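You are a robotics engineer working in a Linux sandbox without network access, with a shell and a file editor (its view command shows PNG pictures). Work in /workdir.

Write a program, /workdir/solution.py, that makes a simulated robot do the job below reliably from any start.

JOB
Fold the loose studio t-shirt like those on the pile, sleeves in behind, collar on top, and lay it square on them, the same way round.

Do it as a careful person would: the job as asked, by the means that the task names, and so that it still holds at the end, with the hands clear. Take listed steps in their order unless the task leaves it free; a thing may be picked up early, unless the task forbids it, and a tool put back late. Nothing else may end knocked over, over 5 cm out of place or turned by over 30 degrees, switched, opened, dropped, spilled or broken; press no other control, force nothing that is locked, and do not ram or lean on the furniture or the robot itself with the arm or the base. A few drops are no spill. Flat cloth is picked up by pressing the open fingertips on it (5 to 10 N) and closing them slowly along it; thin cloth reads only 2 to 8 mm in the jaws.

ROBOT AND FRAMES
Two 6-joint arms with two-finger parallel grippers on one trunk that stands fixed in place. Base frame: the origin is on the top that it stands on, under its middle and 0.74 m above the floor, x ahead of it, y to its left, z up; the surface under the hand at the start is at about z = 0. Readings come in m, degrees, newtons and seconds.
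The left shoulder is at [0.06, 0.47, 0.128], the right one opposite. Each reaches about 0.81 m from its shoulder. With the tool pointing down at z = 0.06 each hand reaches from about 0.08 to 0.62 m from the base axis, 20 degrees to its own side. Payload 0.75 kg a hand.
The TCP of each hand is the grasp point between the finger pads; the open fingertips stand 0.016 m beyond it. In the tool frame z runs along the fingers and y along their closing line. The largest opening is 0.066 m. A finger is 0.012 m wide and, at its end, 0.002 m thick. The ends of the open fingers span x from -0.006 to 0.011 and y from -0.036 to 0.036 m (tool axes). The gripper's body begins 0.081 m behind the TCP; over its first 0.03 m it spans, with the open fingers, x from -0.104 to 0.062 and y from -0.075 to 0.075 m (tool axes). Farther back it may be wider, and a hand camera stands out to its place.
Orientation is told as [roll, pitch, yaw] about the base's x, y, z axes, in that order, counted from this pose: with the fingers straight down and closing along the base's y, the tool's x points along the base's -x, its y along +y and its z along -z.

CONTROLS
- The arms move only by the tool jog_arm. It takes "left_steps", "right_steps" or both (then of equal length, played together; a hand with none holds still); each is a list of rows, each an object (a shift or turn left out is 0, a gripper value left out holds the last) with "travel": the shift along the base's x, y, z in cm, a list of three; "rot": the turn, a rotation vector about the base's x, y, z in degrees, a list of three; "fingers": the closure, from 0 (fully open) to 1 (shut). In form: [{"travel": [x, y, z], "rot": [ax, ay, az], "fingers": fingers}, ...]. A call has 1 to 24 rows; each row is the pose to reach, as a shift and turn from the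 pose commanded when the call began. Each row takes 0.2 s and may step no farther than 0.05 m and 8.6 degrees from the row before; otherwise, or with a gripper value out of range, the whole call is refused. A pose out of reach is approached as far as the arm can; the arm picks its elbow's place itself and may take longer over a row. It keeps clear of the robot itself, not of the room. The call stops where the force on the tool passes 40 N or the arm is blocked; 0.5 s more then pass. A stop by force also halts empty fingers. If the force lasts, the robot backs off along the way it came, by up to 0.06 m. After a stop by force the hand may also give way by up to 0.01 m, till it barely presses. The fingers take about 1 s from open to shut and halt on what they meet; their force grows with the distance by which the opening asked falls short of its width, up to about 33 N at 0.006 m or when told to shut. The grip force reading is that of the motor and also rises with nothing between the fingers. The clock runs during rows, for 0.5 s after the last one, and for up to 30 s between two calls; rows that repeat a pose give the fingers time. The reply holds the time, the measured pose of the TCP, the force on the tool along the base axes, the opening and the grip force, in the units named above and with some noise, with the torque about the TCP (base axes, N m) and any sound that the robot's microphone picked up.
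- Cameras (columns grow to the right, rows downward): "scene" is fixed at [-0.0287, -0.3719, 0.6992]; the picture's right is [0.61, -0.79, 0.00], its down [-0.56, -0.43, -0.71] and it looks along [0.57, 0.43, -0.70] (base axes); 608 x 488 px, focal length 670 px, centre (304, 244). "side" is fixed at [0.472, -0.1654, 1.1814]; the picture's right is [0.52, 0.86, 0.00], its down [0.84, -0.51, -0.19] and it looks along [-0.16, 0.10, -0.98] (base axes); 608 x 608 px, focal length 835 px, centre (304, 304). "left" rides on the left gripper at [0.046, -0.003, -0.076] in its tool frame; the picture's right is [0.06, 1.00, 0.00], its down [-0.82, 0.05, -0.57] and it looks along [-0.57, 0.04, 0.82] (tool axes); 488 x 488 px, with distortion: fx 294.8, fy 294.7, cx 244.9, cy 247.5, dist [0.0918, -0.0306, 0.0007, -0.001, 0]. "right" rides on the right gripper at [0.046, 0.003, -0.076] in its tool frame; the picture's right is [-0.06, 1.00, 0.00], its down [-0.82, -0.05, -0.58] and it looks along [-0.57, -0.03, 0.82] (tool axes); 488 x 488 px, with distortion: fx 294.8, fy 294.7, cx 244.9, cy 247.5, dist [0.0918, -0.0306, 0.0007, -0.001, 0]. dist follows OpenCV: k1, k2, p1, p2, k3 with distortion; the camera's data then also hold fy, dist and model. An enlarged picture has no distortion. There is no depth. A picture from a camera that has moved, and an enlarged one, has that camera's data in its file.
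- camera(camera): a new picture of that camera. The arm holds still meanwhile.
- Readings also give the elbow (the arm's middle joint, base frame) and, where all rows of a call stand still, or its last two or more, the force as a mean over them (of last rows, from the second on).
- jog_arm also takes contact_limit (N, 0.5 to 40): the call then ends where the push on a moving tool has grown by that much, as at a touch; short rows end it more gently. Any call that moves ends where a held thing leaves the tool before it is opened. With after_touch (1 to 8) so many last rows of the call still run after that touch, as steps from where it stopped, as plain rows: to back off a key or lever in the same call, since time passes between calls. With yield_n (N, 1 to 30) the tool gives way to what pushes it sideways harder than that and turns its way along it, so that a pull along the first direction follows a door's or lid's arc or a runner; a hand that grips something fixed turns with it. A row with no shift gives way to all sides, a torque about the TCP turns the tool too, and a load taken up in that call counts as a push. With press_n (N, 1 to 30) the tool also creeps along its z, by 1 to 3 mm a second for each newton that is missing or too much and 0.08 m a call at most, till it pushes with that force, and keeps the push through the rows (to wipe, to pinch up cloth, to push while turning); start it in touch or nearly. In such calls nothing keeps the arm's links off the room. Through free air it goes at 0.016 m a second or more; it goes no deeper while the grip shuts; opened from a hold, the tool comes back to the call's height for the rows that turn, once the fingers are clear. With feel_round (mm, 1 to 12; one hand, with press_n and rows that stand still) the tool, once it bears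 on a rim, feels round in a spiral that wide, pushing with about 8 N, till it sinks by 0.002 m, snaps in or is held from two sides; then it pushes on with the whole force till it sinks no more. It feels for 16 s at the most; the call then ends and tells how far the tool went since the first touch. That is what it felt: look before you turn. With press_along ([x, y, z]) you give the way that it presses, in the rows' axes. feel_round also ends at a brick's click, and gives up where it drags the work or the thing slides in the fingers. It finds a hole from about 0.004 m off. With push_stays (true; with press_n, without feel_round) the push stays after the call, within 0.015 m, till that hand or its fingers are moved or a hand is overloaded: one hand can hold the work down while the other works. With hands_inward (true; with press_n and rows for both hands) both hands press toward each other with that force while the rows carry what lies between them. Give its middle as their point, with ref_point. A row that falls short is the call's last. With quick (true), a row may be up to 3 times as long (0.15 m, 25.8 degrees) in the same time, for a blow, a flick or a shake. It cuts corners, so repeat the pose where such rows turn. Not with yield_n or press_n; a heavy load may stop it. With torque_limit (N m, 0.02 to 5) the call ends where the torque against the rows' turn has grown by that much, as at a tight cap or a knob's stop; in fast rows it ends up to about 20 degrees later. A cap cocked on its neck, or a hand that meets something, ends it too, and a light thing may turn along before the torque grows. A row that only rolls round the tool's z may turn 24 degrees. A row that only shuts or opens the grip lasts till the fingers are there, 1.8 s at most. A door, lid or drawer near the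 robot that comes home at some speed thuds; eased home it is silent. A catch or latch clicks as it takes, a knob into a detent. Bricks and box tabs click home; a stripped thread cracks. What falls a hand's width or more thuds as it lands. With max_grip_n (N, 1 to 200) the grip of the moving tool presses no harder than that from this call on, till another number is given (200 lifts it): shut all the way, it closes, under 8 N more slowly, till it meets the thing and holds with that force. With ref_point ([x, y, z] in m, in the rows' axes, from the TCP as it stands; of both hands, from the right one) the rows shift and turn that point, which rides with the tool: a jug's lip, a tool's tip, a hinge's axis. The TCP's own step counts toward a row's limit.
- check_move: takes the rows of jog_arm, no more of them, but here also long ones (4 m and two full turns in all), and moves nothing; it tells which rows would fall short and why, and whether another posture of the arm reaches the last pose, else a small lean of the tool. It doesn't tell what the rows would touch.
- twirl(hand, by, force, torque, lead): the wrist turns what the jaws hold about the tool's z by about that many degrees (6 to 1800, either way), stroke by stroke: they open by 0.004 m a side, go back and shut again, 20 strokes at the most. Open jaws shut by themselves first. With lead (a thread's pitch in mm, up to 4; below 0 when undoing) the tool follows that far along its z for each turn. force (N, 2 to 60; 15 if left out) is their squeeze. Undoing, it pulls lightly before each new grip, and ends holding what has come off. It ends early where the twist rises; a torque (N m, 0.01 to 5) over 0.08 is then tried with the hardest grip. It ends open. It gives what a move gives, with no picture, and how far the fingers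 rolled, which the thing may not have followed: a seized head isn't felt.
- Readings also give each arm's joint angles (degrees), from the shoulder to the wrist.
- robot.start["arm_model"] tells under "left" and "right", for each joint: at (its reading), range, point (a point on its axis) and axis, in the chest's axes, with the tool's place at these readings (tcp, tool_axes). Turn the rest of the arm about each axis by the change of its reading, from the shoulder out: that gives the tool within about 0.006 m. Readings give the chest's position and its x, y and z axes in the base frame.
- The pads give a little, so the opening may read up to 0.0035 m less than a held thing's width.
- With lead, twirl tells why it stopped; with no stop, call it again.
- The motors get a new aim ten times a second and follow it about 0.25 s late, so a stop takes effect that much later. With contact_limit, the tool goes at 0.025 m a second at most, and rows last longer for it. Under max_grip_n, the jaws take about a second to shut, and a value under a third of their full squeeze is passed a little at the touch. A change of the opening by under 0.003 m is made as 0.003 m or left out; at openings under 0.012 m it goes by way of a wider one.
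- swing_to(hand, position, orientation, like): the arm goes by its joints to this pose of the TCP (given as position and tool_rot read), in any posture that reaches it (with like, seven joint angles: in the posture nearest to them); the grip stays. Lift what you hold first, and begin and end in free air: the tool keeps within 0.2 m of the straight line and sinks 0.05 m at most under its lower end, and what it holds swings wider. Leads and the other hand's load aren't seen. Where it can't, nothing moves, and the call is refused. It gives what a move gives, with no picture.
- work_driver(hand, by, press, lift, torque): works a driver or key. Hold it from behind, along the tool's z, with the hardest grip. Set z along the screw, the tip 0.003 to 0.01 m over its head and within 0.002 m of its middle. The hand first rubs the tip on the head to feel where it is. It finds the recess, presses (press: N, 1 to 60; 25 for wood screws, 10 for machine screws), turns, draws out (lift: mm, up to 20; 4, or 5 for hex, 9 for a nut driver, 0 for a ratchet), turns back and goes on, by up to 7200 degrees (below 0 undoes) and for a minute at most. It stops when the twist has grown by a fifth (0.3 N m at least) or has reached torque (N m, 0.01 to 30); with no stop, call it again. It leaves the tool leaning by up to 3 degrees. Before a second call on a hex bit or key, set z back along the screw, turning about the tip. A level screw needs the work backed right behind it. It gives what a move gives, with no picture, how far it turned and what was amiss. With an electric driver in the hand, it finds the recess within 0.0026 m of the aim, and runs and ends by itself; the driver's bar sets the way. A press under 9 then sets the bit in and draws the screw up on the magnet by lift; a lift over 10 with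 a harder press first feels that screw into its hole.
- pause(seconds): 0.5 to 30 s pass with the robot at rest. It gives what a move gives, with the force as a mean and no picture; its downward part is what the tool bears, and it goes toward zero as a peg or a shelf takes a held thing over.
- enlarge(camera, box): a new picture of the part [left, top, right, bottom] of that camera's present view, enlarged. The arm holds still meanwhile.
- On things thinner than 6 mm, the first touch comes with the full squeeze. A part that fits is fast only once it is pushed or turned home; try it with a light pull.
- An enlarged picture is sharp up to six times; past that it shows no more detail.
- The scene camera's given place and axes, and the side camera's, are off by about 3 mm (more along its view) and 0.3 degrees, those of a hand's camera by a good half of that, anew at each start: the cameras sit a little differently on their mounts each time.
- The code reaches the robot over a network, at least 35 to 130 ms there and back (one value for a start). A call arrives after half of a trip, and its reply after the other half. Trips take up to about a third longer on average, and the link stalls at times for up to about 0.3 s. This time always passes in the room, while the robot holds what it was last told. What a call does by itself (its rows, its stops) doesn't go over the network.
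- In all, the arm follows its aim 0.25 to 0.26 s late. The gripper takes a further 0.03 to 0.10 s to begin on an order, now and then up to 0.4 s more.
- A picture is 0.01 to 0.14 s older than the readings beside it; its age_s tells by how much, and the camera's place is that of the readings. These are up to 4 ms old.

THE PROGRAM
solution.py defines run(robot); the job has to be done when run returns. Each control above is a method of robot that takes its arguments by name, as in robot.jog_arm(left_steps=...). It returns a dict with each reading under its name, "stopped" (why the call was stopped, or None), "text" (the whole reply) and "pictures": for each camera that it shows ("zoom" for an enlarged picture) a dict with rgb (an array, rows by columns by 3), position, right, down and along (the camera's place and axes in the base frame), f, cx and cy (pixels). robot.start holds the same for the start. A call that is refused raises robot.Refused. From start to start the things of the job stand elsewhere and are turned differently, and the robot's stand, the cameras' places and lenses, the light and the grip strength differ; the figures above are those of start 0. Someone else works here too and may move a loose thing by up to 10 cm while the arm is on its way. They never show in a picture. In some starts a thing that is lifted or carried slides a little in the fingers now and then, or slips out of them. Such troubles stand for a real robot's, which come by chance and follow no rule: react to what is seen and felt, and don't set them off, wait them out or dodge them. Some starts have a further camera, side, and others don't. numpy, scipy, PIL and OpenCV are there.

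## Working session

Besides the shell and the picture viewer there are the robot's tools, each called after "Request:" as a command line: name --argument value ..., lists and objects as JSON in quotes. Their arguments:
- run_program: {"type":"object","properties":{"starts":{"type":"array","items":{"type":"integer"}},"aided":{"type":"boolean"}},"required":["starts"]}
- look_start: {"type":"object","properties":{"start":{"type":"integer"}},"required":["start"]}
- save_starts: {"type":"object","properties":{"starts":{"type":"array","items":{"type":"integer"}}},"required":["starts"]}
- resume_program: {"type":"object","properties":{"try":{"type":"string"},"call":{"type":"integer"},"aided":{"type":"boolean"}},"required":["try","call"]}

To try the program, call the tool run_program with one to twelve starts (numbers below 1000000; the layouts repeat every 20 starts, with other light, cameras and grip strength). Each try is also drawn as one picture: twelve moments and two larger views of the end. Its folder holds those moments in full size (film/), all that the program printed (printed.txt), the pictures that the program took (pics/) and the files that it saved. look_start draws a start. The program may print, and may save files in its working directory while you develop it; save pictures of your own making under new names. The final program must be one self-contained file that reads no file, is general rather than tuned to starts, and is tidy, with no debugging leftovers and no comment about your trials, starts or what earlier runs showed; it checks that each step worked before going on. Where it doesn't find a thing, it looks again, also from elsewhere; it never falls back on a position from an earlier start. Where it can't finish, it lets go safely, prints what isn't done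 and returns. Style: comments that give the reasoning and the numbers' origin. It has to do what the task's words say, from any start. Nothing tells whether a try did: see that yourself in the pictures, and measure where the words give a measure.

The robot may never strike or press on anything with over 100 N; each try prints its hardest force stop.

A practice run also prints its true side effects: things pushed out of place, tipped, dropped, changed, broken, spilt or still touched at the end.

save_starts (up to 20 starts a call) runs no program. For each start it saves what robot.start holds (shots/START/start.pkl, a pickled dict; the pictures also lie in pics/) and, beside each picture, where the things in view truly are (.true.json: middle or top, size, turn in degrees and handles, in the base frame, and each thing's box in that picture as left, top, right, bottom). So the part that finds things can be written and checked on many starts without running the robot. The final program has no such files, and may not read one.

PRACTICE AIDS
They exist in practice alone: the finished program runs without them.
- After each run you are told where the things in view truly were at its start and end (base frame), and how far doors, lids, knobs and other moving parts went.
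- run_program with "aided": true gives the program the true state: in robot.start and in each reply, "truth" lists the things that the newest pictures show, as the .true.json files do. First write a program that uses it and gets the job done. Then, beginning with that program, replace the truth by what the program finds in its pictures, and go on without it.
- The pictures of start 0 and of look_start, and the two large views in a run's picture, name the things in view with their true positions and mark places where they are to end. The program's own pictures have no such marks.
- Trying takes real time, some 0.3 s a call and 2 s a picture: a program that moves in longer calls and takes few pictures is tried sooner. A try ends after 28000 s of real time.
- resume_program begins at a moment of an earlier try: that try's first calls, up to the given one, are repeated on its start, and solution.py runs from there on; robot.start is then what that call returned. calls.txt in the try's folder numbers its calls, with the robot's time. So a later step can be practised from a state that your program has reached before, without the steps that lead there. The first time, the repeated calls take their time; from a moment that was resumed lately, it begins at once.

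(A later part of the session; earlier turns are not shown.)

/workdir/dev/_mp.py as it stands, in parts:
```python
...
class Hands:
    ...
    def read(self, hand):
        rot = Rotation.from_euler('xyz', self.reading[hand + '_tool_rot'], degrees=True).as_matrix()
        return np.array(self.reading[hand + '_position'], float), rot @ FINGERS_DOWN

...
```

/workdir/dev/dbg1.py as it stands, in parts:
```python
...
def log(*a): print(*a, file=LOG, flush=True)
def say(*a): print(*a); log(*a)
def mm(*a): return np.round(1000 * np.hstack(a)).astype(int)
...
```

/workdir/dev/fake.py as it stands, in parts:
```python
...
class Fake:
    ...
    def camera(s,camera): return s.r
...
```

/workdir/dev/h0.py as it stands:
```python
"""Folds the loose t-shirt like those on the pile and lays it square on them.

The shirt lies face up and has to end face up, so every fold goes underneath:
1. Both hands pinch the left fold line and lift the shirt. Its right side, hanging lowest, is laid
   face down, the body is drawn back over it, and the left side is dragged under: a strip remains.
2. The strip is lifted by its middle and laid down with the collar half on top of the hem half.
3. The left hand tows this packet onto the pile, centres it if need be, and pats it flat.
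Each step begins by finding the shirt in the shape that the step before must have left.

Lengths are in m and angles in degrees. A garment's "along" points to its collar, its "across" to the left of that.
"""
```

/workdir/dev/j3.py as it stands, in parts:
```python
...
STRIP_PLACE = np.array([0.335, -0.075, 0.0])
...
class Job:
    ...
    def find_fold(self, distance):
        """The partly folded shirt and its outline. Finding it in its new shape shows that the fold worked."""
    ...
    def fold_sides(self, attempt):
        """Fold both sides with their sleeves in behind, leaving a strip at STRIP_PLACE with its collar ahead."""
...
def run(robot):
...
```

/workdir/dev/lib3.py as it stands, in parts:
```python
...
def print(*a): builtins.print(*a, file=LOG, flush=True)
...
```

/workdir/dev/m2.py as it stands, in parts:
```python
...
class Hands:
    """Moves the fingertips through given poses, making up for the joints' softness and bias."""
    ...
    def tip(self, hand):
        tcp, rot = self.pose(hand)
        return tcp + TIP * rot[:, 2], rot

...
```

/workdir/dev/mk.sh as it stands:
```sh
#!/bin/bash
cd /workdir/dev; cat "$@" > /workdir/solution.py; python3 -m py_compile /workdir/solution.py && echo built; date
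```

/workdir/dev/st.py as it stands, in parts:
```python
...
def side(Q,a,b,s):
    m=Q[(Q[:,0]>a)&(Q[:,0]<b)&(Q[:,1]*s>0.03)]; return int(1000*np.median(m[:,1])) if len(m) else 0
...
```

View /workdir/view/m.png

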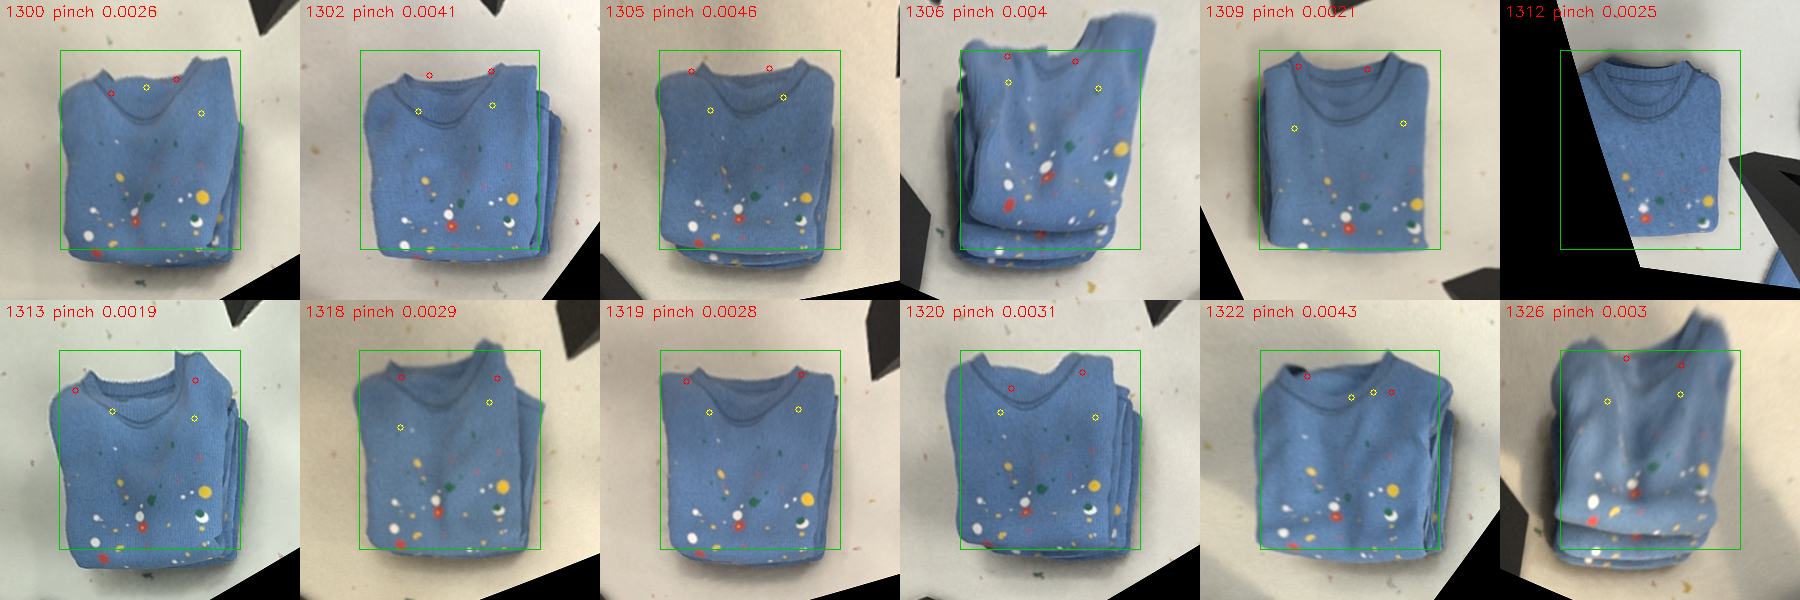

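```bash
cd /workdir/dev && python3 rg.py 033 036 037; python3 - <<'E'
import subprocess,re,numpy as np
out=[]
for r in ['026','027','028','031','032','033','036','037']:
    for l in subprocess.run(['python3','hm.py',r],capture_output=True,text=True).stdout.split('\n'):
        a=l.split()
        if len(a)==15 and a[0].isdigit(): out.append([int(r)]+list(map(int,a)))
o=np.array(out)
for lo,hi in ((0,53),(53,57),(57,60),(60,63),(63,66),(66,70),(70,99)):
    m=(o[:,7]>=lo)&(o[:,7]<hi); print(lo,hi,m.sum(),'packet Rtip',np.sort(o[m,11]),'W',np.sort(o[m,3]))
E
```

```text
run    st   lay drawn     x     y    hd  neck rtip0 slant  lean    lz    ly    tx    ty    tz     w   e1y   e1z   e2y   e2z   e3y   e3z   tip     W neckS  hemR  hemL
033  1300     0     1   407   -95    16     0  -229    15    32     4    -4     1     3     9     3     1     0    -1     4    -2    -2    68   141    -4     3    11
033  1320     0     1   409   -92    17     0  -230    20    32     4    -5     3     2    11     3     2     5    -2     3    -3    -3    68   145    -3   -13     8
037  1500     0     1   405   -99    16     5  -225    10    32     2    -4     3     1    12     4     0     1     1     4    -3    -2    70   144     7    -4    13
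036  1421     1     0   417   -97     4    -4  -233    25    32     4    -2     4     2     9     3     2     6     0     4    -2     0    57   152    10   -12    27
037  1501     1     0   419   -95     4    -6  -236    25    32    -1    -1     4     2     5     3     0     6     1     4    -3    -2    64   160     4   -22    46
033  1302     2     0   292  -106    -3    -4  -234     0     8     2    -4    -1     1     2     4    -3   -20     0     0     0     2    68   149    -2   -10    16
033  1322     2     0   295  -107    -3    -4  -234     0     8     5    -1     0     1    -1     3     1   -18    -2     3     0     1    51   153     1   -14    13
036  1422     2     0   298  -104    -3    -6  -236     0     8     5    -3     2     3    -1     3     0     0     1     3     0    10    65   152   -10   -17    18
037  1502     2     0   294  -109    -3    -1  -231     0     8     2    -2     1     2     0     3    -1   -16     1     4    -1     2    52   155     3   -11    17
037  1503     3     0   425   -97     4    -3  -233    30    32     0    -1     2     3     4     4     1     6    -2     4     0    -3    64   150    10    -7    26
036  1404     4     0   372  -141     4    -3  -233     0    20     4    -1     3     1    -1     4     0   -10     2     3    -3     3    60   148     0   -13    16
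033  1305     5     0   413   -81     6    -5  -234    30    32     2    -2     1     3     1     3     1     6    -1     5    -1    -2    59   152    -6   -13    12
036  1405     5     0   413   -84     6    -2  -231    30    32     5    -1     5     5     7     3     0     1    -1     4    -2    -3    68   155    -2   -13    22
033  1306     6     0   313   -95     3    -3  -234     0    16     8    -2     4     5     0     4     2    -1    -3     2    -2     3    66   146   -12    -7     8
033  1326     6     0   315   -96     3    -3  -234     0    16     8    -2     2     5    -1     4     0     3    -1     2    -2     3    61   154    -6   -17    14
036  1406     6     0   312   -96     3    -4  -234     0    16     5     0    -1     3     0     4     3     3    -6     1     2     3    56   151    -5   -18     5
037  1506     6     0   313   -97     3    -1  -232     0    16     2    -2     1     4    -1     4     1     4     1     4    -3     4    54   154     2   -13    14
037  1526     6     0   311   -98     3    -1  -232     0    16     3    -4     2     1    -3     4     5     1    -3     2    -2     3    73   147    -6    -8    10
036  1407     7     1   383  -128     4     3  -227     0    24    10    -1     4     3     3     3     1   -20    -1     3    -2     0    68   148    -1    -3    10
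036  1408     8     0   360   -93     7    -4  -234     0    28     1    -2     6     3     5     3     2     7    -1    -1    -2     1    54   160    -2   -29    19
037  1508     8     0   362   -97     7     0  -230     0    28     1    -2     1    -1     7     4    -3   -20     1     5    -2     1    46   153    12    -3    12
033  1309     9     1   402  -104     8    -5  -236     5    32     6    -2     6     2     2     3     3     1    -3     4     0    -1    56   152   -14   -17     8
036  1409     9     1   409  -103    10     1  -230    10    32     6    -5     7    -2     4     4     4    -1    -4     5     1    -2    58   154     4   -33    19
037  1509     9     1   404  -103    10    -2  -232    10    32     6    -2     3     2     7     4     0   -12    -2     1     0    -1    65   149     1   -18    14
036  1410    10     1   399   -98     9    -4  -233    10    32    -5    -1     5     1     1     3     4     7     1     3    -4     4    64   149   -10   -21    12
036  1411    11     1   414  -102     3    -1  -231    15    32     6    -2     3     2     7     3     2     5    -1     4     1     0    63   150     3    -7    28
036  1412    12     1   348  -135     6    -1  -232     0    16     0    -1     1     3     3     4     0   -17    -1     1    -2    -1    67   152    -3   -16    23
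037  1512    12     1   347  -132     6    -1  -232     0    16    -1    -2     2     0     0     4     0   -11     1     1    -2     0    49   160     3   -30    22
033  1313    13     1   383  -108     1    -1  -231     0    32     2    -1     4     2     5     4    -1   -12    -1     3     0    -1    71   144    -2     2    16
037  1513    13     1   383  -108     0     2  -228     0    32     5    -1     4     2     9     3     2   -10    -2     2     0     0    67   148   -10    -9    20
036  1415    15     0   342   -95     0     0  -230     0    24     0    -1     3     1    10     4     3     6    -1     1     0     1    68   150    -2   -14    25
037  1516    16     0   346  -128     4    -4  -234     0    16     9    -2     3     0     0     4     0   -18     0     1     0     1    52   155     1   -28    27
037  1517    17     0   418   -88     7    -3  -233    30    32     3    -3     6     4     7     3     0     1     0     6    -1    -3    72   150    -5    -8    31
033  1318    18     1   436  -102     3     0  -230    30    32     6    -3     5     5     8     2     0     7     0    -1    -2    -4    70   153    -1   -30    21
033  1319    19     1   414   -93     2     1  -229    20    32     4     0     4     0     3     3     1     4     2     4    -2    -3    64   147    -7   -11    15
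0 53 16 packet Rtip [-49 -35 -31 -24 -24 -20 -20 -19 -18  -9  -7  -1   4   4   9  11] W [164 173 174 174 177 178 180 180 182 182 183 184 186 188 188 190]
53 57 12 packet Rtip [-8 -1  1  4 11 11 15 15 25 32 41 57] W [159 164 168 169 170 171 173 175 177 179 182 187]
57 60 14 packet Rtip [-5 -3 -1  1  5 11 11 16 27 30 33 42 43 45] W [160 163 163 166 168 168 169 173 175 175 176 178 178 180]
60 63 7 packet Rtip [-8  5 19 23 34 34 53] W [165 165 165 165 166 173 178]
63 66 17 packet Rtip [-34  -5  11  12  18  24  24  26  30  34  42  46  50  51  53  63  68] W [152 155 159 160 162 165 168 168 168 172 173 173 174 175 187 190 191]
66 70 20 packet Rtip [-8 10 12 17 18 26 27 29 30 31 32 32 36 36 37 38 39 48 52 65] W [158 160 160 161 161 162 166 167 167 168 168 168 169 169 170 171 171 172
 172 180]
70 99 9 packet Rtip [ 17  26  28  39  42  48  54  60 101] W [154 156 158 160 165 166 171 171 172]
```

```bash
cd /workdir/dev && cat > ab.py <<'E'
# absolute across-places of the strip's true landmarks
import re,sys,glob,numpy as np
ints=lambda s:np.array(re.findall(r'-?\d+',s),int)
rows=[]
for run in sys.argv[1:]:
  for f in sorted(glob.glob(f'/workdir/runs/{run}_start*/log.txt')):
    L=open(f).read().split('\n'); st=int(f.split('start')[1].split('/')[0])
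    try:
        iS=[i for i,l in enumerate(L) if l.startswith('S ')][0]; iP=[i for i,l in enumerate(L) if l.startswith('P ')][0]
        ish=[i for i,l in enumerate(L[:iS]) if l.startswith('shirt')]; ip=[i for i,l in enumerate(L[:iS]) if l.startswith('pinch')][-1]
    except IndexError: continue
    m=re.match(r'\s*\((-?\d+) (-?\d+)\) (-?[\d.]+)',L[iS+1]); x,y,hd=map(float,m.groups())
    s=ints(L[iS+1].split('own')[1]).reshape(-1,2); t=np.radians(hd); Y=y+75+s[:,0]*np.sin(t)+s[:,1]*np.cos(t)
    p=ints(L[iP+1].split('own')[1]); neck0=ints(L[ish[-1]].split('neck')[1].split(']')[0])[1]; tips=ints(L[ip+1])
    v=L[0][:4] if L[0].startswith('V') else ''
    rows.append((run+v,st,Y[4],Y[2],Y[2]-Y[4],Y[3],Y[3]-Y[4],Y[1],Y[0],int(L[iS].split()[2]),tips[4]-neck0,tips[5],p[5]-p[9],int(L[iP].split()[2])))
N='neck Rtip R-n Ltip L-n hemR hemL W e tz pRtip pW'.split()
print(' '*13,*[n.rjust(5) for n in N])
for k in sorted({r[0] for r in rows}):
    R=[r for r in rows if r[0]==k]
    if len(sys.argv)<4:
        for r in R: print(r[0].ljust(7),'%5d'%r[1],*['%5d'%a for a in r[2:]])
    A=np.array([r[2:] for r in R]); print(k.ljust(7),' mean',*['%5d'%a for a in A.mean(0)],len(R)); print(' '*7,'   sd',*['%5.1f'%a for a in A.std(0)])
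A=np.array([r[2:] for r in rows],float)
for k in {r[0] for r in rows}: m=[r[0]==k for r in rows]; A[m]-=A[m].mean(0)
if len(sys.argv)>3:
  for n,c in zip(N,np.corrcoef(A.T)): print(n.rjust(13),*['%5.1f'%a for a in c])
E
sed -i "s/v=L\[0\]\[:4\] if L\[0\].startswith('V') else ''/v=L[0][:4] if L[0].startswith('K') else ''/" ab.py; python3 ab.py 036 037; python3 ab.py 026 027 028 031 033 036 037
```

```text
               neck  Rtip   R-n  Ltip   L-n  hemR  hemL     W     e    tz pRtip    pW
036      1404     4    67    63   -64   -68     6    35   148     4    -1    53   165
036      1405     1    74    72   -51   -53     3    38   155     7     7    52   161
036      1406     7    69    62   -55   -63     0    22   151     7     0    32   171
036      1407     9    77    67   -55   -65     0    13   148     0     3    48   167
036      1408     1    59    57   -53   -54   -18    29   160     7     5    -8   187
036      1409     6    61    55   -52   -59   -25    26   154    -3     4    33   160
036      1410     1    78    76   -49   -50     1    34   149     5     1    63   155
036      1411     4    65    61   -60   -65     0    34   150     3     7    24   173
036      1412     7    79    71   -47   -55     0    39   152     4     3    -8   167
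036      1415     6    77    71   -56   -62     0    38   150     1    10    12   168
036      1421     2    54    51   -64   -67     1    40   152     6     9    -5   178
036      1422     2    77    75   -46   -48    -5    30   152     9    -1    18   175
036      mean     4    70    65   -54   -59    -2    32   151     4     3    26   168 12
           sd   2.7   8.2   7.9   5.8   6.6   9.0   7.7   3.2   3.3   3.6  23.9   8.3
037      1500     9    75    66   -40   -50    12    29   144    -4    12    17   165
037      1501     7    70    62   -52   -60    -9    58   160     8     5   -34   191
037      1502     4    55    51   -54   -59     0    27   155     3     0   -35   188
037      1503     4    61    57   -60   -64     5    38   150     6     4    12   187
037      1506    10    63    53   -50   -60     0    27   154     5    -1    -1   177
037      1508     7    46    38   -58   -65    15    31   153    -1     7   -20   190
037      1509     2    66    64   -60   -62   -17    15   149     4     7    26   172
037      1512     9    56    46   -51   -61   -20    31   160     1     0     4   183
037      1513    -1    76    78   -42   -40     3    31   148     0     9    26   171
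037      1516     6    56    50   -42   -48   -25    29   155     4     0    -1   182
037      1517     0    78    77   -57   -57     0    39   150     7     7    54   172
037      1526     1    81    80   -52   -53     5    22   147     2    -3    48   158
037      mean     5    65    60   -51   -56    -2    31   152     2     3     8   178 12
           sd   3.9  10.4  12.8   6.6   7.1  12.3  10.1   4.8   3.4   4.5  27.4  10.1
               neck  Rtip   R-n  Ltip   L-n  hemR  hemL     W     e    tz pRtip    pW
026      mean     5    74    69   -49   -55    11    33   145     4     5    26   164 12
           sd   3.8   7.0   8.5   7.5   9.1  12.8   9.7   4.7   3.2   4.6  13.1   4.7
027      mean     8    73    64   -54   -63     3    40   151     5     2    18   172 12
           sd   4.3   7.7  10.7   3.8   5.3   8.6  22.8   4.1   1.5   3.0  24.7   5.7
028      mean     7    67    60   -52   -59     2    27   149     5     4    22   170 12
           sd   4.2  11.2  13.9   8.5   9.0   6.8   8.2   5.4   3.5   4.4  22.9   7.6
031      mean    11    68    56   -49   -61    -3    31   153     3     1     6   173 12
           sd   3.9   8.3  10.0   4.7   5.9   8.9   7.4   4.0   2.7   5.3  29.8   8.3
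033      mean     2    73    70   -50   -52     3    27   148     4     3    31   167 11
           sd   2.7   6.4   7.2   7.1   7.2  11.4   3.6   4.2   2.8   4.0  16.7   5.2
036      mean     4    70    65   -54   -59    -2    32   151     4     3    26   168 12
           sd   2.7   8.2   7.9   5.8   6.6   9.0   7.7   3.2   3.3   3.6  23.9   8.3
037      mean     5    65    60   -51   -56    -2    31   152     2     3     8   178 12
           sd   3.9  10.4  12.8   6.6   7.1  12.3  10.1   4.8   3.4   4.5  27.4  10.1
         neck   1.0  -0.3  -0.6   0.0  -0.5  -0.2  -0.1   0.2  -0.5  -0.2  -0.5   0.3
         Rtip  -0.3   1.0   0.9   0.3   0.4   0.4   0.0  -0.5   0.1   0.2   0.6  -0.6
          R-n  -0.6   0.9   1.0   0.2   0.5   0.4   0.1  -0.5   0.2   0.2   0.7  -0.6
         Ltip   0.0   0.3   0.2   1.0   0.9   0.1  -0.1  -0.2  -0.2   0.2  -0.0  -0.2
          L-n  -0.5   0.4   0.5   0.9   1.0   0.2   0.0  -0.3   0.1   0.3   0.3  -0.4
         hemR  -0.2   0.4   0.4   0.1   0.2   1.0   0.2  -0.7  -0.1   0.3   0.2  -0.3
         hemL  -0.1   0.0   0.1  -0.1   0.0   0.2   1.0  -0.0   0.1   0.2  -0.1   0.0
            W   0.2  -0.5  -0.5  -0.2  -0.3  -0.7  -0.0   1.0   0.2  -0.4  -0.4   0.5
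            e  -0.5   0.1   0.2  -0.2   0.1  -0.1   0.1   0.2   1.0  -0.2   0.2   0.1
           tz  -0.2   0.2   0.2   0.2   0.3   0.3   0.2  -0.4  -0.2   1.0   0.1  -0.2
        pRtip  -0.5   0.6   0.7  -0.0   0.3   0.2  -0.1  -0.4   0.2   0.1   1.0  -0.7
           pW   0.3  -0.6  -0.6  -0.2  -0.4  -0.3   0.0   0.5   0.1  -0.2  -0.7   1.0
```

```bash
cd /workdir/dev && cat > x3.py <<'E'


# practice only: trace the true sleeve tip and hem corner through the swing; stop at the strip
def vary(k):
    import sys
    J = {}
    def peek(tag):
        r = J['robot'].camera(camera='side' if 'side' in J['robot'].start['pictures'] else 'scene')
        T = [t for t in r['truth'] if 'own_corners' in t]
        if T:
            c = np.array(T[0]['own_corners']); o = np.r_[STRIP_PLACE[:2], 0][:c.shape[1]]
            log('PEEK', tag, '%.2f' % r['clock'], 'Rtip', mm(c[2] - o), 'hemR', mm(c[1] - o), 'Ltip', mm(c[3] - o), 'hand', mm(J['hands'].tip('right')[0] - STRIP_PLACE), mm(J['hands'].tip('left')[0] - STRIP_PLACE))
    m0, f0 = Hands.move, Hands.fingers
    def move(self, *ways, **o):
        m0(self, *ways, **o)
        f = sys._getframe(1)
        if f.f_code.co_name == 'fold_sides' and 'swing' in f.f_locals: peek('swing%d' % len(ways))
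    def fingers(self, hands, *gaps, **o):
        f0(self, hands, *gaps, **o)
        if sys._getframe(1).f_code.co_name == 'fold_sides':
            J.update(robot=self.robot, hands=self)
            for i in range(4): peek('hang')
    Hands.move, Hands.fingers = move, fingers
    def do(self):
        self.fold_sides(0); self.find_fold(0.48); say('P 0 0'); log('own', *[0] * 10, 'top 0')
    Job.do = do
E
./mk.sh h0.py m2.py p2.py j3.py dbg1.py x3.py; python3 - <<'E'
import pickle,json,glob
print(open(glob.glob('/workdir/shots/0/pics/*side.true.json')[0]).read()[:1500])
E
```

```text
built
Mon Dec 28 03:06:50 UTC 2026
{"time_s": 0.0, "things": [{"name": "blue studio t-shirt", "centre": [0.431, -0.164, 0.002], "corners": [[0.462, 0.086, 0.003], [0.192, -0.079, 0.002], [0.279, -0.367, 0.002], [0.595, -0.355, 0.003]], "top_z": 0.009, "own_corners": [[0.192, -0.079, 0.002], [0.279, -0.367, 0.002], [0.595, -0.355, 0.003], [0.462, 0.086, 0.003]], "lies_open": 1.0, "neck": [0.604, -0.112, 0.002], "box": [144, 266, 447, 608]}, {"name": "folded blue t-shirt", "centre": [0.231, 0.238, 0.03], "size": [0.18, 0.199, 0.02], "yaw": -111.0, "tilt": 0, "foot_top_z": [0.02, 0.041], "box": [387, 111, 519, 234]}, {"name": "folded blue t-shirt", "centre": [0.231, 0.229, 0.01], "size": [0.18, 0.199, 0.02], "yaw": -114.0, "tilt": 0, "foot_top_z": [-0.002, 0.022], "box": [385, 133, 511, 244]}]}
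```

Request:
run_program --starts '[1601,1602,1603,1604,1605,1606,1608,1615,1616,1617,1622,1626]' --aided true

```text
start 1601: the program ran to its end; ended at 32 s after 24 calls; force stops 0; side effects: smock is still touched; picture: runs/038_start1601/film.png
truly, at the start (base frame, m): blue studio t-shirt middle [0.427, -0.1, 0.002], its own corners (two of the hem, then the upper outer ends) [[0.212, 0.036, 0.002], [0.233, -0.264, 0.003], [0.544, -0.322, 0.003], [0.512, 0.137, 0.003]], the middle of its top edge [0.607, -0.087, 0.002], 100% lying open; folded blue t-shirt middle [0.249, 0.219, 0.03], turned -107.0 degrees; folded blue t-shirt middle [0.249, 0.21, 0.01], turned -110.0 degrees
truly, at the end (base frame, m): blue studio t-shirt middle [0.339, 0.021, 0.242], its own corners (two of the hem, then the upper outer ends) [[0.135, 0.027, 0.291], [0.132, 0.027, 0.137], [0.433, -0.008, 0.05], [0.441, 0.057, 0.198]], the middle of its top edge [0.513, 0.019, 0.276], 15% lying open; folded blue t-shirt middle [0.249, 0.219, 0.03], turned -107.0 degrees; folded blue t-shirt middle [0.249, 0.21, 0.01], turned -110.0 degrees
pinch 0.0039 0.0034
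CRASH tag, '%.2f' % r['clock'], 'Rtip', mm(c[2] - o), 'hemR', mm(c[1] - o), 'Ltip', mm(c[3] - o), 'hand', mm(J['hands'].tip('right')[0] - STRIP_PLACE), mm(J['hands'].tip('left')[0] - STRIP_PLACE))
                              ~^^^^^^^^^
KeyError: 'clock'

start 1602: the program ran to its end; ended at 33 s after 24 calls; force stops 0; side effects: smock is still touched; picture: runs/038_start1602/film.png
truly, at the start (base frame, m): blue studio t-shirt middle [0.302, -0.11, 0.002], its own corners (two of the hem, then the upper outer ends) [[0.106, 0.053, 0.002], [0.088, -0.248, 0.002], [0.388, -0.346, 0.003], [0.417, 0.113, 0.003]], the middle of its top edge [0.482, -0.121, 0.002], 100% lying open; folded blue t-shirt middle [0.308, 0.332, 0.03], turned -111.0 degrees; folded blue t-shirt middle [0.307, 0.323, 0.01], turned -113.0 degrees
truly, at the end (base frame, m): blue studio t-shirt middle [0.346, 0.016, 0.249], its own corners (two of the hem, then the upper outer ends) [[0.142, 0.023, 0.291], [0.145, 0.026, 0.139], [0.445, -0.006, 0.057], [0.451, 0.039, 0.209]], the middle of its top edge [0.519, 0.003, 0.289], 16% lying open
pinch 0.0042 0.0042
CRASH tag, '%.2f' % r['clock'], 'Rtip', mm(c[2] - o), 'hemR', mm(c[1] - o), 'Ltip', mm(c[3] - o), 'hand', mm(J['hands'].tip('right')[0] - STRIP_PLACE), mm(J['hands'].tip('left')[0] - STRIP_PLACE))
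                              ~^^^^^^^^^
KeyError: 'clock'

start 1603: the program ran to its end; ended at 31 s after 22 calls; force stops 0; side effects: smock is still touched; picture: runs/038_start1603/film.png
truly, at the start (base frame, m): blue studio t-shirt middle [0.431, -0.099, 0.002], its own corners (two of the hem, then the upper outer ends) [[0.215, 0.037, 0.002], [0.237, -0.264, 0.002], [0.548, -0.321, 0.003], [0.515, 0.138, 0.003]], the middle of its top edge [0.61, -0.085, 0.002], 100% lying open; folded blue t-shirt middle [0.255, 0.233, 0.03], turned -102.0 degrees; folded blue t-shirt middle [0.257, 0.225, 0.01], turned -104.0 degrees
truly, at the end (base frame, m): blue studio t-shirt middle [0.34, 0.02, 0.251], its own corners (two of the hem, then the upper outer ends) [[0.135, 0.029, 0.292], [0.135, 0.009, 0.138], [0.442, 0.028, 0.059], [0.444, 0.051, 0.206]], the middle of its top edge [0.511, 0.029, 0.293], 15% lying open; folded blue t-shirt middle [0.255, 0.233, 0.03], turned -102.0 degrees; folded blue t-shirt middle [0.257, 0.225, 0.01], turned -104.0 degrees
pinch 0.0039 0.0034
CRASH tag, '%.2f' % r['clock'], 'Rtip', mm(c[2] - o), 'hemR', mm(c[1] - o), 'Ltip', mm(c[3] - o), 'hand', mm(J['hands'].tip('right')[0] - STRIP_PLACE), mm(J['hands'].tip('left')[0] - STRIP_PLACE))
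                              ~^^^^^^^^^
KeyError: 'clock'

start 1604: the program ran to its end; ended at 34 s after 24 calls; force stops 0; side effects: smock is still touched; picture: runs/038_start1604/film.png
truly, at the start (base frame, m): blue studio t-shirt middle [0.379, -0.144, 0.002], its own corners (two of the hem, then the upper outer ends) [[0.163, -0.008, 0.002], [0.185, -0.309, 0.002], [0.496, -0.366, 0.003], [0.463, 0.093, 0.003]], the middle of its top edge [0.558, -0.13, 0.002], 100% lying open; folded blue t-shirt middle [0.168, 0.162, 0.03], turned -70.0 degrees; folded blue t-shirt middle [0.175, 0.161, 0.01], turned -73.0 degrees
truly, at the end (base frame, m): blue studio t-shirt middle [0.34, 0.019, 0.249], its own corners (two of the hem, then the upper outer ends) [[0.137, 0.019, 0.298], [0.13, 0.01, 0.147], [0.431, 0.013, 0.051], [0.444, 0.051, 0.204]], the middle of its top edge [0.516, 0.016, 0.28], 13% lying open; folded blue t-shirt middle [0.168, 0.162, 0.03], turned -70.0 degrees; folded blue t-shirt middle [0.175, 0.161, 0.01], turned -73.0 degrees
pinch 0.0044 0.0042
CRASH tag, '%.2f' % r['clock'], 'Rtip', mm(c[2] - o), 'hemR', mm(c[1] - o), 'Ltip', mm(c[3] - o), 'hand', mm(J['hands'].tip('right')[0] - STRIP_PLACE), mm(J['hands'].tip('left')[0] - STRIP_PLACE))
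                              ~^^^^^^^^^
KeyError: 'clock'

start 1605: the program ran to its end; ended at 31 s after 22 calls; force stops 0; side effects: smock is still touched; picture: runs/038_start1605/film.png
truly, at the start (base frame, m): blue studio t-shirt middle [0.42, -0.084, 0.002], its own corners (two of the hem, then the upper outer ends) [[0.2, 0.045, 0.002], [0.232, -0.255, 0.002], [0.544, -0.302, 0.003], [0.496, 0.156, 0.003]], the middle of its top edge [0.599, -0.065, 0.002], 100% lying open; folded blue t-shirt middle [0.248, 0.261, 0.03], turned -86.0 degrees; folded blue t-shirt middle [0.255, 0.255, 0.01], turned -89.0 degrees
truly, at the end (base frame, m): blue studio t-shirt middle [0.337, 0.022, 0.252], its own corners (two of the hem, then the upper outer ends) [[0.136, 0.029, 0.305], [0.13, 0.008, 0.147], [0.435, 0.026, 0.059], [0.442, 0.061, 0.206]], the middle of its top edge [0.506, 0.027, 0.293], 17% lying open; folded blue t-shirt middle [0.248, 0.261, 0.03], turned -86.0 degrees; folded blue t-shirt middle [0.255, 0.255, 0.01], turned -89.0 degrees
pinch 0.0051 0.0033
CRASH tag, '%.2f' % r['clock'], 'Rtip', mm(c[2] - o), 'hemR', mm(c[1] - o), 'Ltip', mm(c[3] - o), 'hand', mm(J['hands'].tip('right')[0] - STRIP_PLACE), mm(J['hands'].tip('left')[0] - STRIP_PLACE))
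                              ~^^^^^^^^^
KeyError: 'clock'

start 1606: the program ran to its end; ended at 34 s after 24 calls; force stops 0; side effects: smock is still touched; picture: runs/038_start1606/film.png
truly, at the start (base frame, m): blue studio t-shirt middle [0.32, -0.099, 0.002], its own corners (two of the hem, then the upper outer ends) [[0.107, 0.04, 0.002], [0.124, -0.261, 0.003], [0.434, -0.323, 0.003], [0.407, 0.137, 0.003]], the middle of its top edge [0.5, -0.088, 0.002], 100% lying open; folded blue t-shirt middle [0.148, 0.265, 0.03], turned -81.0 degrees; folded blue t-shirt middle [0.155, 0.263, 0.01], turned -84.0 degrees
truly, at the end (base frame, m): blue studio t-shirt middle [0.346, 0.022, 0.253], its own corners (two of the hem, then the upper outer ends) [[0.143, 0.024, 0.292], [0.139, 0.017, 0.145], [0.442, 0.018, 0.058], [0.452, 0.05, 0.21]], the middle of its top edge [0.523, 0.021, 0.287], 13% lying open; folded blue t-shirt middle [0.148, 0.265, 0.03], turned -81.0 degrees; folded blue t-shirt middle [0.155, 0.263, 0.01], turned -84.0 degrees
pinch 0.004 0.0042
CRASH tag, '%.2f' % r['clock'], 'Rtip', mm(c[2] - o), 'hemR', mm(c[1] - o), 'Ltip', mm(c[3] - o), 'hand', mm(J['hands'].tip('right')[0] - STRIP_PLACE), mm(J['hands'].tip('left')[0] - STRIP_PLACE))
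                              ~^^^^^^^^^
KeyError: 'clock'

start 1608: the program ran to its end; ended at 34 s after 24 calls; force stops 0; side effects: smock is still touched; picture: runs/038_start1608/film.png
truly, at the start (base frame, m): blue studio t-shirt middle [0.369, -0.095, 0.002], its own corners (two of the hem, then the upper outer ends) [[0.148, 0.03, 0.002], [0.183, -0.269, 0.002], [0.496, -0.312, 0.003], [0.442, 0.145, 0.003]], the middle of its top edge [0.548, -0.074, 0.002], 100% lying open; folded blue t-shirt middle [0.274, 0.321, 0.03], turned -95.0 degrees; folded blue t-shirt middle [0.279, 0.314, 0.01], turned -97.0 degrees
truly, at the end (base frame, m): blue studio t-shirt middle [0.349, 0.024, 0.259], its own corners (two of the hem, then the upper outer ends) [[0.141, 0.032, 0.298], [0.147, 0.02, 0.143], [0.454, 0.016, 0.07], [0.448, 0.04, 0.211]], the middle of its top edge [0.526, 0.021, 0.302], 11% lying open
pinch 0.0045 0.0036
CRASH tag, '%.2f' % r['clock'], 'Rtip', mm(c[2] - o), 'hemR', mm(c[1] - o), 'Ltip', mm(c[3] - o), 'hand', mm(J['hands'].tip('right')[0] - STRIP_PLACE), mm(J['hands'].tip('left')[0] - STRIP_PLACE))
                              ~^^^^^^^^^
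KeyError: 'clock'

start 1615: the program ran to its end; ended at 33 s after 24 calls; force stops 0; side effects: smock is still touched; picture: runs/038_start1615/film.png
truly, at the start (base frame, m): blue studio t-shirt middle [0.349, -0.095, 0.002], its own corners (two of the hem, then the upper outer ends) [[0.143, 0.054, 0.002], [0.145, -0.247, 0.002], [0.452, -0.324, 0.003], [0.448, 0.136, 0.003]], the middle of its top edge [0.529, -0.093, 0.002], 100% lying open; folded blue t-shirt middle [0.355, 0.353, 0.03], turned -117.0 degrees; folded blue t-shirt middle [0.352, 0.344, 0.01], turned -119.0 degrees
truly, at the end (base frame, m): blue studio t-shirt middle [0.351, 0.022, 0.259], its own corners (two of the hem, then the upper outer ends) [[0.147, 0.02, 0.297], [0.148, 0.021, 0.147], [0.453, 0.011, 0.069], [0.459, 0.046, 0.224]], the middle of its top edge [0.525, 0.021, 0.301], 15% lying open
pinch 0.0032 0.004
CRASH tag, '%.2f' % r['clock'], 'Rtip', mm(c[2] - o), 'hemR', mm(c[1] - o), 'Ltip', mm(c[3] - o), 'hand', mm(J['hands'].tip('right')[0] - STRIP_PLACE), mm(J['hands'].tip('left')[0] - STRIP_PLACE))
                              ~^^^^^^^^^
KeyError: 'clock'

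start 1616: the program ran to its end; ended at 32 s after 24 calls; force stops 0; side effects: smock is still touched; picture: runs/038_start1616/film.png
truly, at the start (base frame, m): blue studio t-shirt middle [0.35, -0.132, 0.002], its own corners (two of the hem, then the upper outer ends) [[0.133, 0.002, 0.002], [0.158, -0.298, 0.002], [0.469, -0.353, 0.003], [0.432, 0.106, 0.003]], the middle of its top edge [0.529, -0.117, 0.002], 100% lying open; folded blue t-shirt middle [0.325, 0.286, 0.03], turned -68.0 degrees; folded blue t-shirt middle [0.332, 0.287, 0.01], turned -70.0 degrees; measuring jug middle [0.538, -0.77, 0.243], turned -90.0 degrees
truly, at the end (base frame, m): blue studio t-shirt middle [0.338, 0.02, 0.242], its own corners (two of the hem, then the upper outer ends) [[0.132, 0.028, 0.282], [0.135, 0.012, 0.127], [0.441, 0.01, 0.05], [0.442, 0.038, 0.203]], the middle of its top edge [0.514, 0.015, 0.283], 14% lying open; folded blue t-shirt middle [0.325, 0.286, 0.03], turned -68.0 degrees
pinch 0.0031 0.0034
CRASH tag, '%.2f' % r['clock'], 'Rtip', mm(c[2] - o), 'hemR', mm(c[1] - o), 'Ltip', mm(c[3] - o), 'hand', mm(J['hands'].tip('right')[0] - STRIP_PLACE), mm(J['hands'].tip('left')[0] - STRIP_PLACE))
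                              ~^^^^^^^^^
KeyError: 'clock'

start 1617: the program ran to its end; ended at 33 s after 24 calls; force stops 0; side effects: smock is still touched; picture: runs/038_start1617/film.png
truly, at the start (base frame, m): blue studio t-shirt middle [0.423, -0.089, 0.002], its own corners (two of the hem, then the upper outer ends) [[0.201, 0.035, 0.002], [0.237, -0.263, 0.002], [0.551, -0.306, 0.003], [0.495, 0.151, 0.003]], the middle of its top edge [0.602, -0.068, 0.002], 100% lying open; folded blue t-shirt middle [0.307, 0.305, 0.03], turned -94.0 degrees; folded blue t-shirt middle [0.312, 0.298, 0.01], turned -96.0 degrees
truly, at the end (base frame, m): blue studio t-shirt middle [0.343, 0.019, 0.256], its own corners (two of the hem, then the upper outer ends) [[0.139, 0.025, 0.302], [0.138, 0.03, 0.15], [0.439, 0.013, 0.063], [0.444, 0.052, 0.21]], the middle of its top edge [0.515, 0.023, 0.294], 14% lying open
pinch 0.0039 0.003
CRASH tag, '%.2f' % r['clock'], 'Rtip', mm(c[2] - o), 'hemR', mm(c[1] - o), 'Ltip', mm(c[3] - o), 'hand', mm(J['hands'].tip('right')[0] - STRIP_PLACE), mm(J['hands'].tip('left')[0] - STRIP_PLACE))
                              ~^^^^^^^^^
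KeyError: 'clock'

start 1622: the program ran to its end; ended at 33 s after 24 calls; force stops 0; side effects: smock is still touched; picture: runs/038_start1622/film.png
truly, at the start (base frame, m): blue studio t-shirt middle [0.302, -0.11, 0.002], its own corners (two of the hem, then the upper outer ends) [[0.106, 0.053, 0.002], [0.088, -0.248, 0.002], [0.388, -0.346, 0.003], [0.417, 0.113, 0.003]], the middle of its top edge [0.482, -0.121, 0.002], 100% lying open; folded blue t-shirt middle [0.308, 0.332, 0.03], turned -111.0 degrees; folded blue t-shirt middle [0.307, 0.323, 0.01], turned -113.0 degrees
truly, at the end (base frame, m): blue studio t-shirt middle [0.339, 0.021, 0.244], its own corners (two of the hem, then the upper outer ends) [[0.136, 0.019, 0.29], [0.135, 0.026, 0.137], [0.434, 0.012, 0.049], [0.444, 0.038, 0.203]], the middle of its top edge [0.516, 0.02, 0.278], 14% lying open
pinch 0.0042 0.0046
CRASH tag, '%.2f' % r['clock'], 'Rtip', mm(c[2] - o), 'hemR', mm(c[1] - o), 'Ltip', mm(c[3] - o), 'hand', mm(J['hands'].tip('right')[0] - STRIP_PLACE), mm(J['hands'].tip('left')[0] - STRIP_PLACE))
                              ~^^^^^^^^^
KeyError: 'clock'

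start 1626: the program ran to its end; ended at 32 s after 24 calls; force stops 0; side effects: smock is still touched; picture: runs/038_start1626/film.png
truly, at the start (base frame, m): blue studio t-shirt middle [0.32, -0.099, 0.002], its own corners (two of the hem, then the upper outer ends) [[0.107, 0.04, 0.002], [0.124, -0.261, 0.003], [0.434, -0.323, 0.003], [0.407, 0.137, 0.003]], the middle of its top edge [0.5, -0.088, 0.002], 100% lying open; folded blue t-shirt middle [0.148, 0.265, 0.03], turned -81.0 degrees; folded blue t-shirt middle [0.155, 0.263, 0.01], turned -84.0 degrees
truly, at the end (base frame, m): blue studio t-shirt middle [0.345, 0.023, 0.261], its own corners (two of the hem, then the upper outer ends) [[0.14, 0.028, 0.29], [0.141, 0.019, 0.147], [0.448, 0.017, 0.07], [0.451, 0.046, 0.22]], the middle of its top edge [0.52, 0.019, 0.303], 12% lying open; folded blue t-shirt middle [0.148, 0.265, 0.03], turned -81.0 degrees; folded blue t-shirt middle [0.155, 0.263, 0.01], turned -84.0 degrees
pinch 0.0045 0.0043
CRASH tag, '%.2f' % r['clock'], 'Rtip', mm(c[2] - o), 'hemR', mm(c[1] - o), 'Ltip', mm(c[3] - o), 'hand', mm(J['hands'].tip('right')[0] - STRIP_PLACE), mm(J['hands'].tip('left')[0] - STRIP_PLACE))
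                              ~^^^^^^^^^
KeyError: 'clock'
```

```bash
cd /workdir/runs; for s in 1601 1602 1603 1604 1605 1606 1608 1615 1616 1617 1622 1626; do echo $s $(grep '^t=' 038_start$s/log.txt | tail -1 | sed 's/.*right//') $(grep tips 038_start$s/log.txt) $(grep ^shirt 038_start$s/log.txt | sed 's/.*neck//'); done
```

```text
1601 [488 20 353] err=[ -4 -2 -10] w=0.0034 q=[ 55. 26. 49. -23. 52. 39.] tips [2 1 2] [ 1 1 10] [187 -4] [-0.2 -0.2 0.4 0.3 1.2 0.5] [-0.2 -0.6 0.1 0.6 -1.2 -1.5]
1602 [496 20 347] err=[ -1 0 -11] w=0.004 q=[ 51. 26. 47. -10. 50. 59.] tips [-1 -2 1] [ 1 2 -4] [190 -3] [ 0.1 0.2 0. -0.5 0.9 -0.5] [ 0.6 0.4 0.4 -1. -0.4 -1.9]
1603 [488 20 353] err=[-1 -2 1] w=0.0034 q=[ 54. 28. 41. -17. 56. 28.] tips [ 1 -3 1] [3 4 8] [183 -1] [ 0.1 -0.1 -0. -0.6 -0.1 -0.4] [-1. 0. -0.5 2.2 0.9 -1.7]
1604 [499 20 350] err=[ -3 2 -15] w=0.0039 q=[ 56. 27. 49. -30. 48. 71.] tips [ 1 -1 6] [3 0 3] [185 -4] [ 0.5 -0.7 0.3 -1.1 0.1 0.2] [-1.1 0.4 -0.6 1.8 1.1 -2.3]
1605 [490 20 350] err=[-4 -4 1] w=0.0033 q=[ 53. 27. 43. -15. 55. 21.] tips [-1 -3 2] [5 3 3] [186 -1] [-0. -0.4 0.6 -0.3 -0.6 -4.4] [-0. 0.4 -0. -1.2 0.4 6.4]
1606 [496 20 348] err=[ 0 3 -9] w=0.004 q=[ 53. 27. 46. -17. 50. 65.] tips [-1 -1 4] [0 3 0] [191 -2] [ 0.3 -0.8 1. -0.4 -1.2 -0.9] [ 1.4 0.6 -0.4 -4.8 1. -0.6]
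1608 [498 20 351] err=[0 5 6] w=0.0034 q=[ 56. 32. 38. -32. 56. 70.] tips [4 0 0] [2 2 5] [190 -3] [-0. -0.4 0.8 -0.8 1.3 -0.5] [ 1.1 0.2 -0.1 -2.5 0.4 0.4]
1615 [498 20 352] err=[-1 2 7] w=0.004 q=[ 56. 30. 40. -31. 55. 66.] tips [-2 -2 1] [2 2 8] [188 -3] [ 0.9 -0.2 0.1 -2.9 1.2 2.2] [-0.3 -0.4 -0.1 0.2 0.1 1.6]
1616 [497 20 349] err=[ -2 -4 -14] w=0.0034 q=[ 54. 25. 52. -23. 47. 64.] tips [ 2 -1 8] [2 1 2] [183 -4] [ 0.6 -0.7 1. -1.9 -2.1 1. ] [-0.5 0.8 -1.1 -0.2 1.1 1.2]
1617 [490 20 354] err=[-1 0 2] w=0.003 q=[ 54. 30. 39. -17. 58. 29.] tips [0 0 3] [ 4 3 10] [187 -2] [ 0.2 -0.9 1.3 -0.8 -1.2 2.8] [-0.9 -0.7 0.1 2.2 -0.1 -3.1]
1622 [497 20 349] err=[ -3 -1 -16] w=0.0044 q=[ 51. 25. 50. -10. 47. 59.] tips [-1 -1 3] [1 1 2] [185 -1] [-0.3 0.1 -0.2 -0.3 0.9 -1.1] [-0.3 0.4 -0.7 -1. 0.8 -2.5]
1626 [495 20 349] err=[1 1 8] w=0.0042 q=[ 53. 28. 41. -16. 54. 64.] tips [ 1 -4 3] [0 4 0] [186 1] [-0.1 -0.2 0.2 -0.2 -1.1 -1.5] [ 1.2 0.8 -0.7 -4.8 0.7 -0.8]
```

```bash
cd /workdir/dev && python3 - <<'E'
s=open('x3.py').read()
s=s.replace("'%.2f' % r['clock']","str(r.get('clock', r['text'][:40])).replace('\\n', ' ')")
s=s.replace("for i in range(4): peek('hang')","""for i in range(8): peek('hang'); self.robot.pause(seconds=0.5) if i > 3 else 0
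            self.robot.pause(seconds=3)
            for i in range(4): peek('late')""")
open('x3.py','w').write(s)
E
./mk.sh h0.py m2.py p2.py j3.py dbg1.py x3.py; OMP_NUM_THREADS=1 python3 fake2.py 1 2>&1 | tail -5
```

```text
built
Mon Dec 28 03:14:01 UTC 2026
    r = J['robot'].camera(camera='side' if 'side' in J['robot'].start['pictures'] else 'scene')
        ^^^^^^^^^^^^^^^^^
AttributeError: 'Fake' object has no attribute 'camera'

1 20
```

Request:
run_program --starts '[1601,1602,1603,1608,1616,1626]' --aided true

```text
start 1601: the program ran to its end; ended at 56 s after 55 calls; force stops 0; side effects: none; picture: runs/039_start1601/film.png
truly, at the start (base frame, m): blue studio t-shirt middle [0.427, -0.1, 0.002], its own corners (two of the hem, then the upper outer ends) [[0.212, 0.036, 0.002], [0.233, -0.264, 0.003], [0.544, -0.322, 0.003], [0.512, 0.137, 0.003]], the middle of its top edge [0.607, -0.087, 0.002], 100% lying open; folded blue t-shirt middle [0.249, 0.219, 0.03], turned -107.0 degrees; folded blue t-shirt middle [0.249, 0.21, 0.01], turned -110.0 degrees
truly, at the end (base frame, m): blue studio t-shirt middle [0.343, -0.075, 0.007], its own corners (two of the hem, then the upper outer ends) [[0.14, -0.048, 0.002], [0.146, -0.073, 0.002], [0.437, -0.016, 0.001], [0.443, -0.134, 0.005]], the middle of its top edge [0.516, -0.075, 0.002], 48% lying open; folded blue t-shirt middle [0.249, 0.219, 0.03], turned -107.0 degrees; folded blue t-shirt middle [0.249, 0.21, 0.01], turned -110.0 degrees
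pinch 0.0039 0.0036
S 381 149
P 0 0

start 1602: the program ran to its end; ended at 57 s after 55 calls; force stops 0; side effects: none; picture: runs/039_start1602/film.png
truly, at the start (base frame, m): blue studio t-shirt middle [0.302, -0.11, 0.002], its own corners (two of the hem, then the upper outer ends) [[0.106, 0.053, 0.002], [0.088, -0.248, 0.002], [0.388, -0.346, 0.003], [0.417, 0.113, 0.003]], the middle of its top edge [0.482, -0.121, 0.002], 100% lying open; folded blue t-shirt middle [0.308, 0.332, 0.03], turned -111.0 degrees; folded blue t-shirt middle [0.307, 0.323, 0.01], turned -113.0 degrees
truly, at the end (base frame, m): blue studio t-shirt middle [0.341, -0.072, 0.007], its own corners (two of the hem, then the upper outer ends) [[0.139, -0.046, 0.002], [0.146, -0.074, 0.001], [0.431, -0.025, 0.001], [0.436, -0.137, 0.015]], the middle of its top edge [0.518, -0.072, 0.002], 51% lying open; folded blue t-shirt middle [0.308, 0.332, 0.03], turned -111.0 degrees; folded blue t-shirt middle [0.307, 0.323, 0.01], turned -113.0 degrees
pinch 0.0036 0.0044
S 385 154
P 0 0

start 1603: the program ran to its end; ended at 54 s after 53 calls; force stops 0; side effects: none; picture: runs/039_start1603/film.png
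truly, at the start (base frame, m): blue studio t-shirt middle [0.431, -0.099, 0.002], its own corners (two of the hem, then the upper outer ends) [[0.215, 0.037, 0.002], [0.237, -0.264, 0.002], [0.548, -0.321, 0.003], [0.515, 0.138, 0.003]], the middle of its top edge [0.61, -0.085, 0.002], 100% lying open; folded blue t-shirt middle [0.255, 0.233, 0.03], turned -102.0 degrees; folded blue t-shirt middle [0.257, 0.225, 0.01], turned -104.0 degrees
truly, at the end (base frame, m): blue studio t-shirt middle [0.336, -0.073, 0.007], its own corners (two of the hem, then the upper outer ends) [[0.134, -0.036, 0.002], [0.137, -0.069, 0.001], [0.433, -0.015, 0.001], [0.43, -0.136, 0.005]], the middle of its top edge [0.508, -0.074, 0.002], 49% lying open; folded blue t-shirt middle [0.255, 0.233, 0.03], turned -102.0 degrees; folded blue t-shirt middle [0.257, 0.225, 0.01], turned -104.0 degrees
pinch 0.0039 0.0036
S 382 150
P 0 0

start 1608: the program ran to its end; ended at 60 s after 55 calls; force stops 0; side effects: none; picture: runs/039_start1608/film.png
truly, at the start (base frame, m): blue studio t-shirt middle [0.369, -0.095, 0.002], its own corners (two of the hem, then the upper outer ends) [[0.148, 0.03, 0.002], [0.183, -0.269, 0.002], [0.496, -0.312, 0.003], [0.442, 0.145, 0.003]], the middle of its top edge [0.548, -0.074, 0.002], 100% lying open; folded blue t-shirt middle [0.274, 0.321, 0.03], turned -95.0 degrees; folded blue t-shirt middle [0.279, 0.314, 0.01], turned -97.0 degrees
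truly, at the end (base frame, m): blue studio t-shirt middle [0.343, -0.065, 0.007], its own corners (two of the hem, then the upper outer ends) [[0.14, -0.039, 0.002], [0.145, -0.073, 0.001], [0.437, -0.001, 0.001], [0.435, -0.133, 0.009]], the middle of its top edge [0.52, -0.063, 0.002], 48% lying open; folded blue t-shirt middle [0.274, 0.321, 0.03], turned -95.0 degrees; folded blue t-shirt middle [0.279, 0.314, 0.01], turned -97.0 degrees
pinch 0.0039 0.004
S 383 150
P 0 0

start 1616: the program ran to its end; ended at 58 s after 55 calls; force stops 0; side effects: none; picture: runs/039_start1616/film.png
truly, at the start (base frame, m): blue studio t-shirt middle [0.35, -0.132, 0.002], its own corners (two of the hem, then the upper outer ends) [[0.133, 0.002, 0.002], [0.158, -0.298, 0.002], [0.469, -0.353, 0.003], [0.432, 0.106, 0.003]], the middle of its top edge [0.529, -0.117, 0.002], 100% lying open; folded blue t-shirt middle [0.325, 0.286, 0.03], turned -68.0 degrees; folded blue t-shirt middle [0.332, 0.287, 0.01], turned -70.0 degrees; measuring jug middle [0.538, -0.77, 0.243], turned -90.0 degrees
truly, at the end (base frame, m): blue studio t-shirt middle [0.337, -0.066, 0.007], its own corners (two of the hem, then the upper outer ends) [[0.136, -0.041, 0.002], [0.135, -0.076, 0.001], [0.417, 0.009, 0.001], [0.441, -0.129, 0.009]], the middle of its top edge [0.514, -0.07, 0.002], 49% lying open; folded blue t-shirt middle [0.325, 0.286, 0.03], turned -68.0 degrees; folded blue t-shirt middle [0.332, 0.287, 0.01], turned -70.0 degrees
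pinch 0.0042 0.0034
S 388 154
P 0 0

start 1626: the program ran to its end; ended at 58 s after 55 calls; force stops 0; side effects: none; picture: runs/039_start1626/film.png
truly, at the start (base frame, m): blue studio t-shirt middle [0.32, -0.099, 0.002], its own corners (two of the hem, then the upper outer ends) [[0.107, 0.04, 0.002], [0.124, -0.261, 0.003], [0.434, -0.323, 0.003], [0.407, 0.137, 0.003]], the middle of its top edge [0.5, -0.088, 0.002], 100% lying open; folded blue t-shirt middle [0.148, 0.265, 0.03], turned -81.0 degrees; folded blue t-shirt middle [0.155, 0.263, 0.01], turned -84.0 degrees
truly, at the end (base frame, m): blue studio t-shirt middle [0.335, -0.063, 0.007], its own corners (two of the hem, then the upper outer ends) [[0.135, -0.048, 0.002], [0.136, -0.062, 0.002], [0.424, 0.0, 0.001], [0.434, -0.13, 0.007]], the middle of its top edge [0.512, -0.067, 0.002], 47% lying open; folded blue t-shirt middle [0.148, 0.265, 0.03], turned -81.0 degrees; folded blue t-shirt middle [0.155, 0.263, 0.01], turned -84.0 degrees
pinch 0.0043 0.004
S 383 148
P 0 0
```

```bash
cd /workdir/runs; for s in 1601 1602 1603 1608 1616 1626; do echo $s; grep PEEK 039_start$s/log.txt | cut -c6-150 | awk '{print}' | sed 's/Ltip.*hand/hand/' | (head -1; cat) | awk 'NR<=12{sub(/hand.*/,"")}1' ; done | head -100
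```

```text
1601
hang taken Rtip [100  83  48] hemR [-203  101  137] 
1602
hang taken Rtip [109  75  55] hemR [-191  105  138] 
1603
hang taken Rtip [105  96  59] hemR [-202   81  138] 
1608
hang taken Rtip [115  97  70] hemR [-191   94  148] 
1616
hang taken Rtip [120  93  64] hemR [-190   86  126] 
1626
hang taken Rtip [105  89  67] hemR [-199   92  150] 
```

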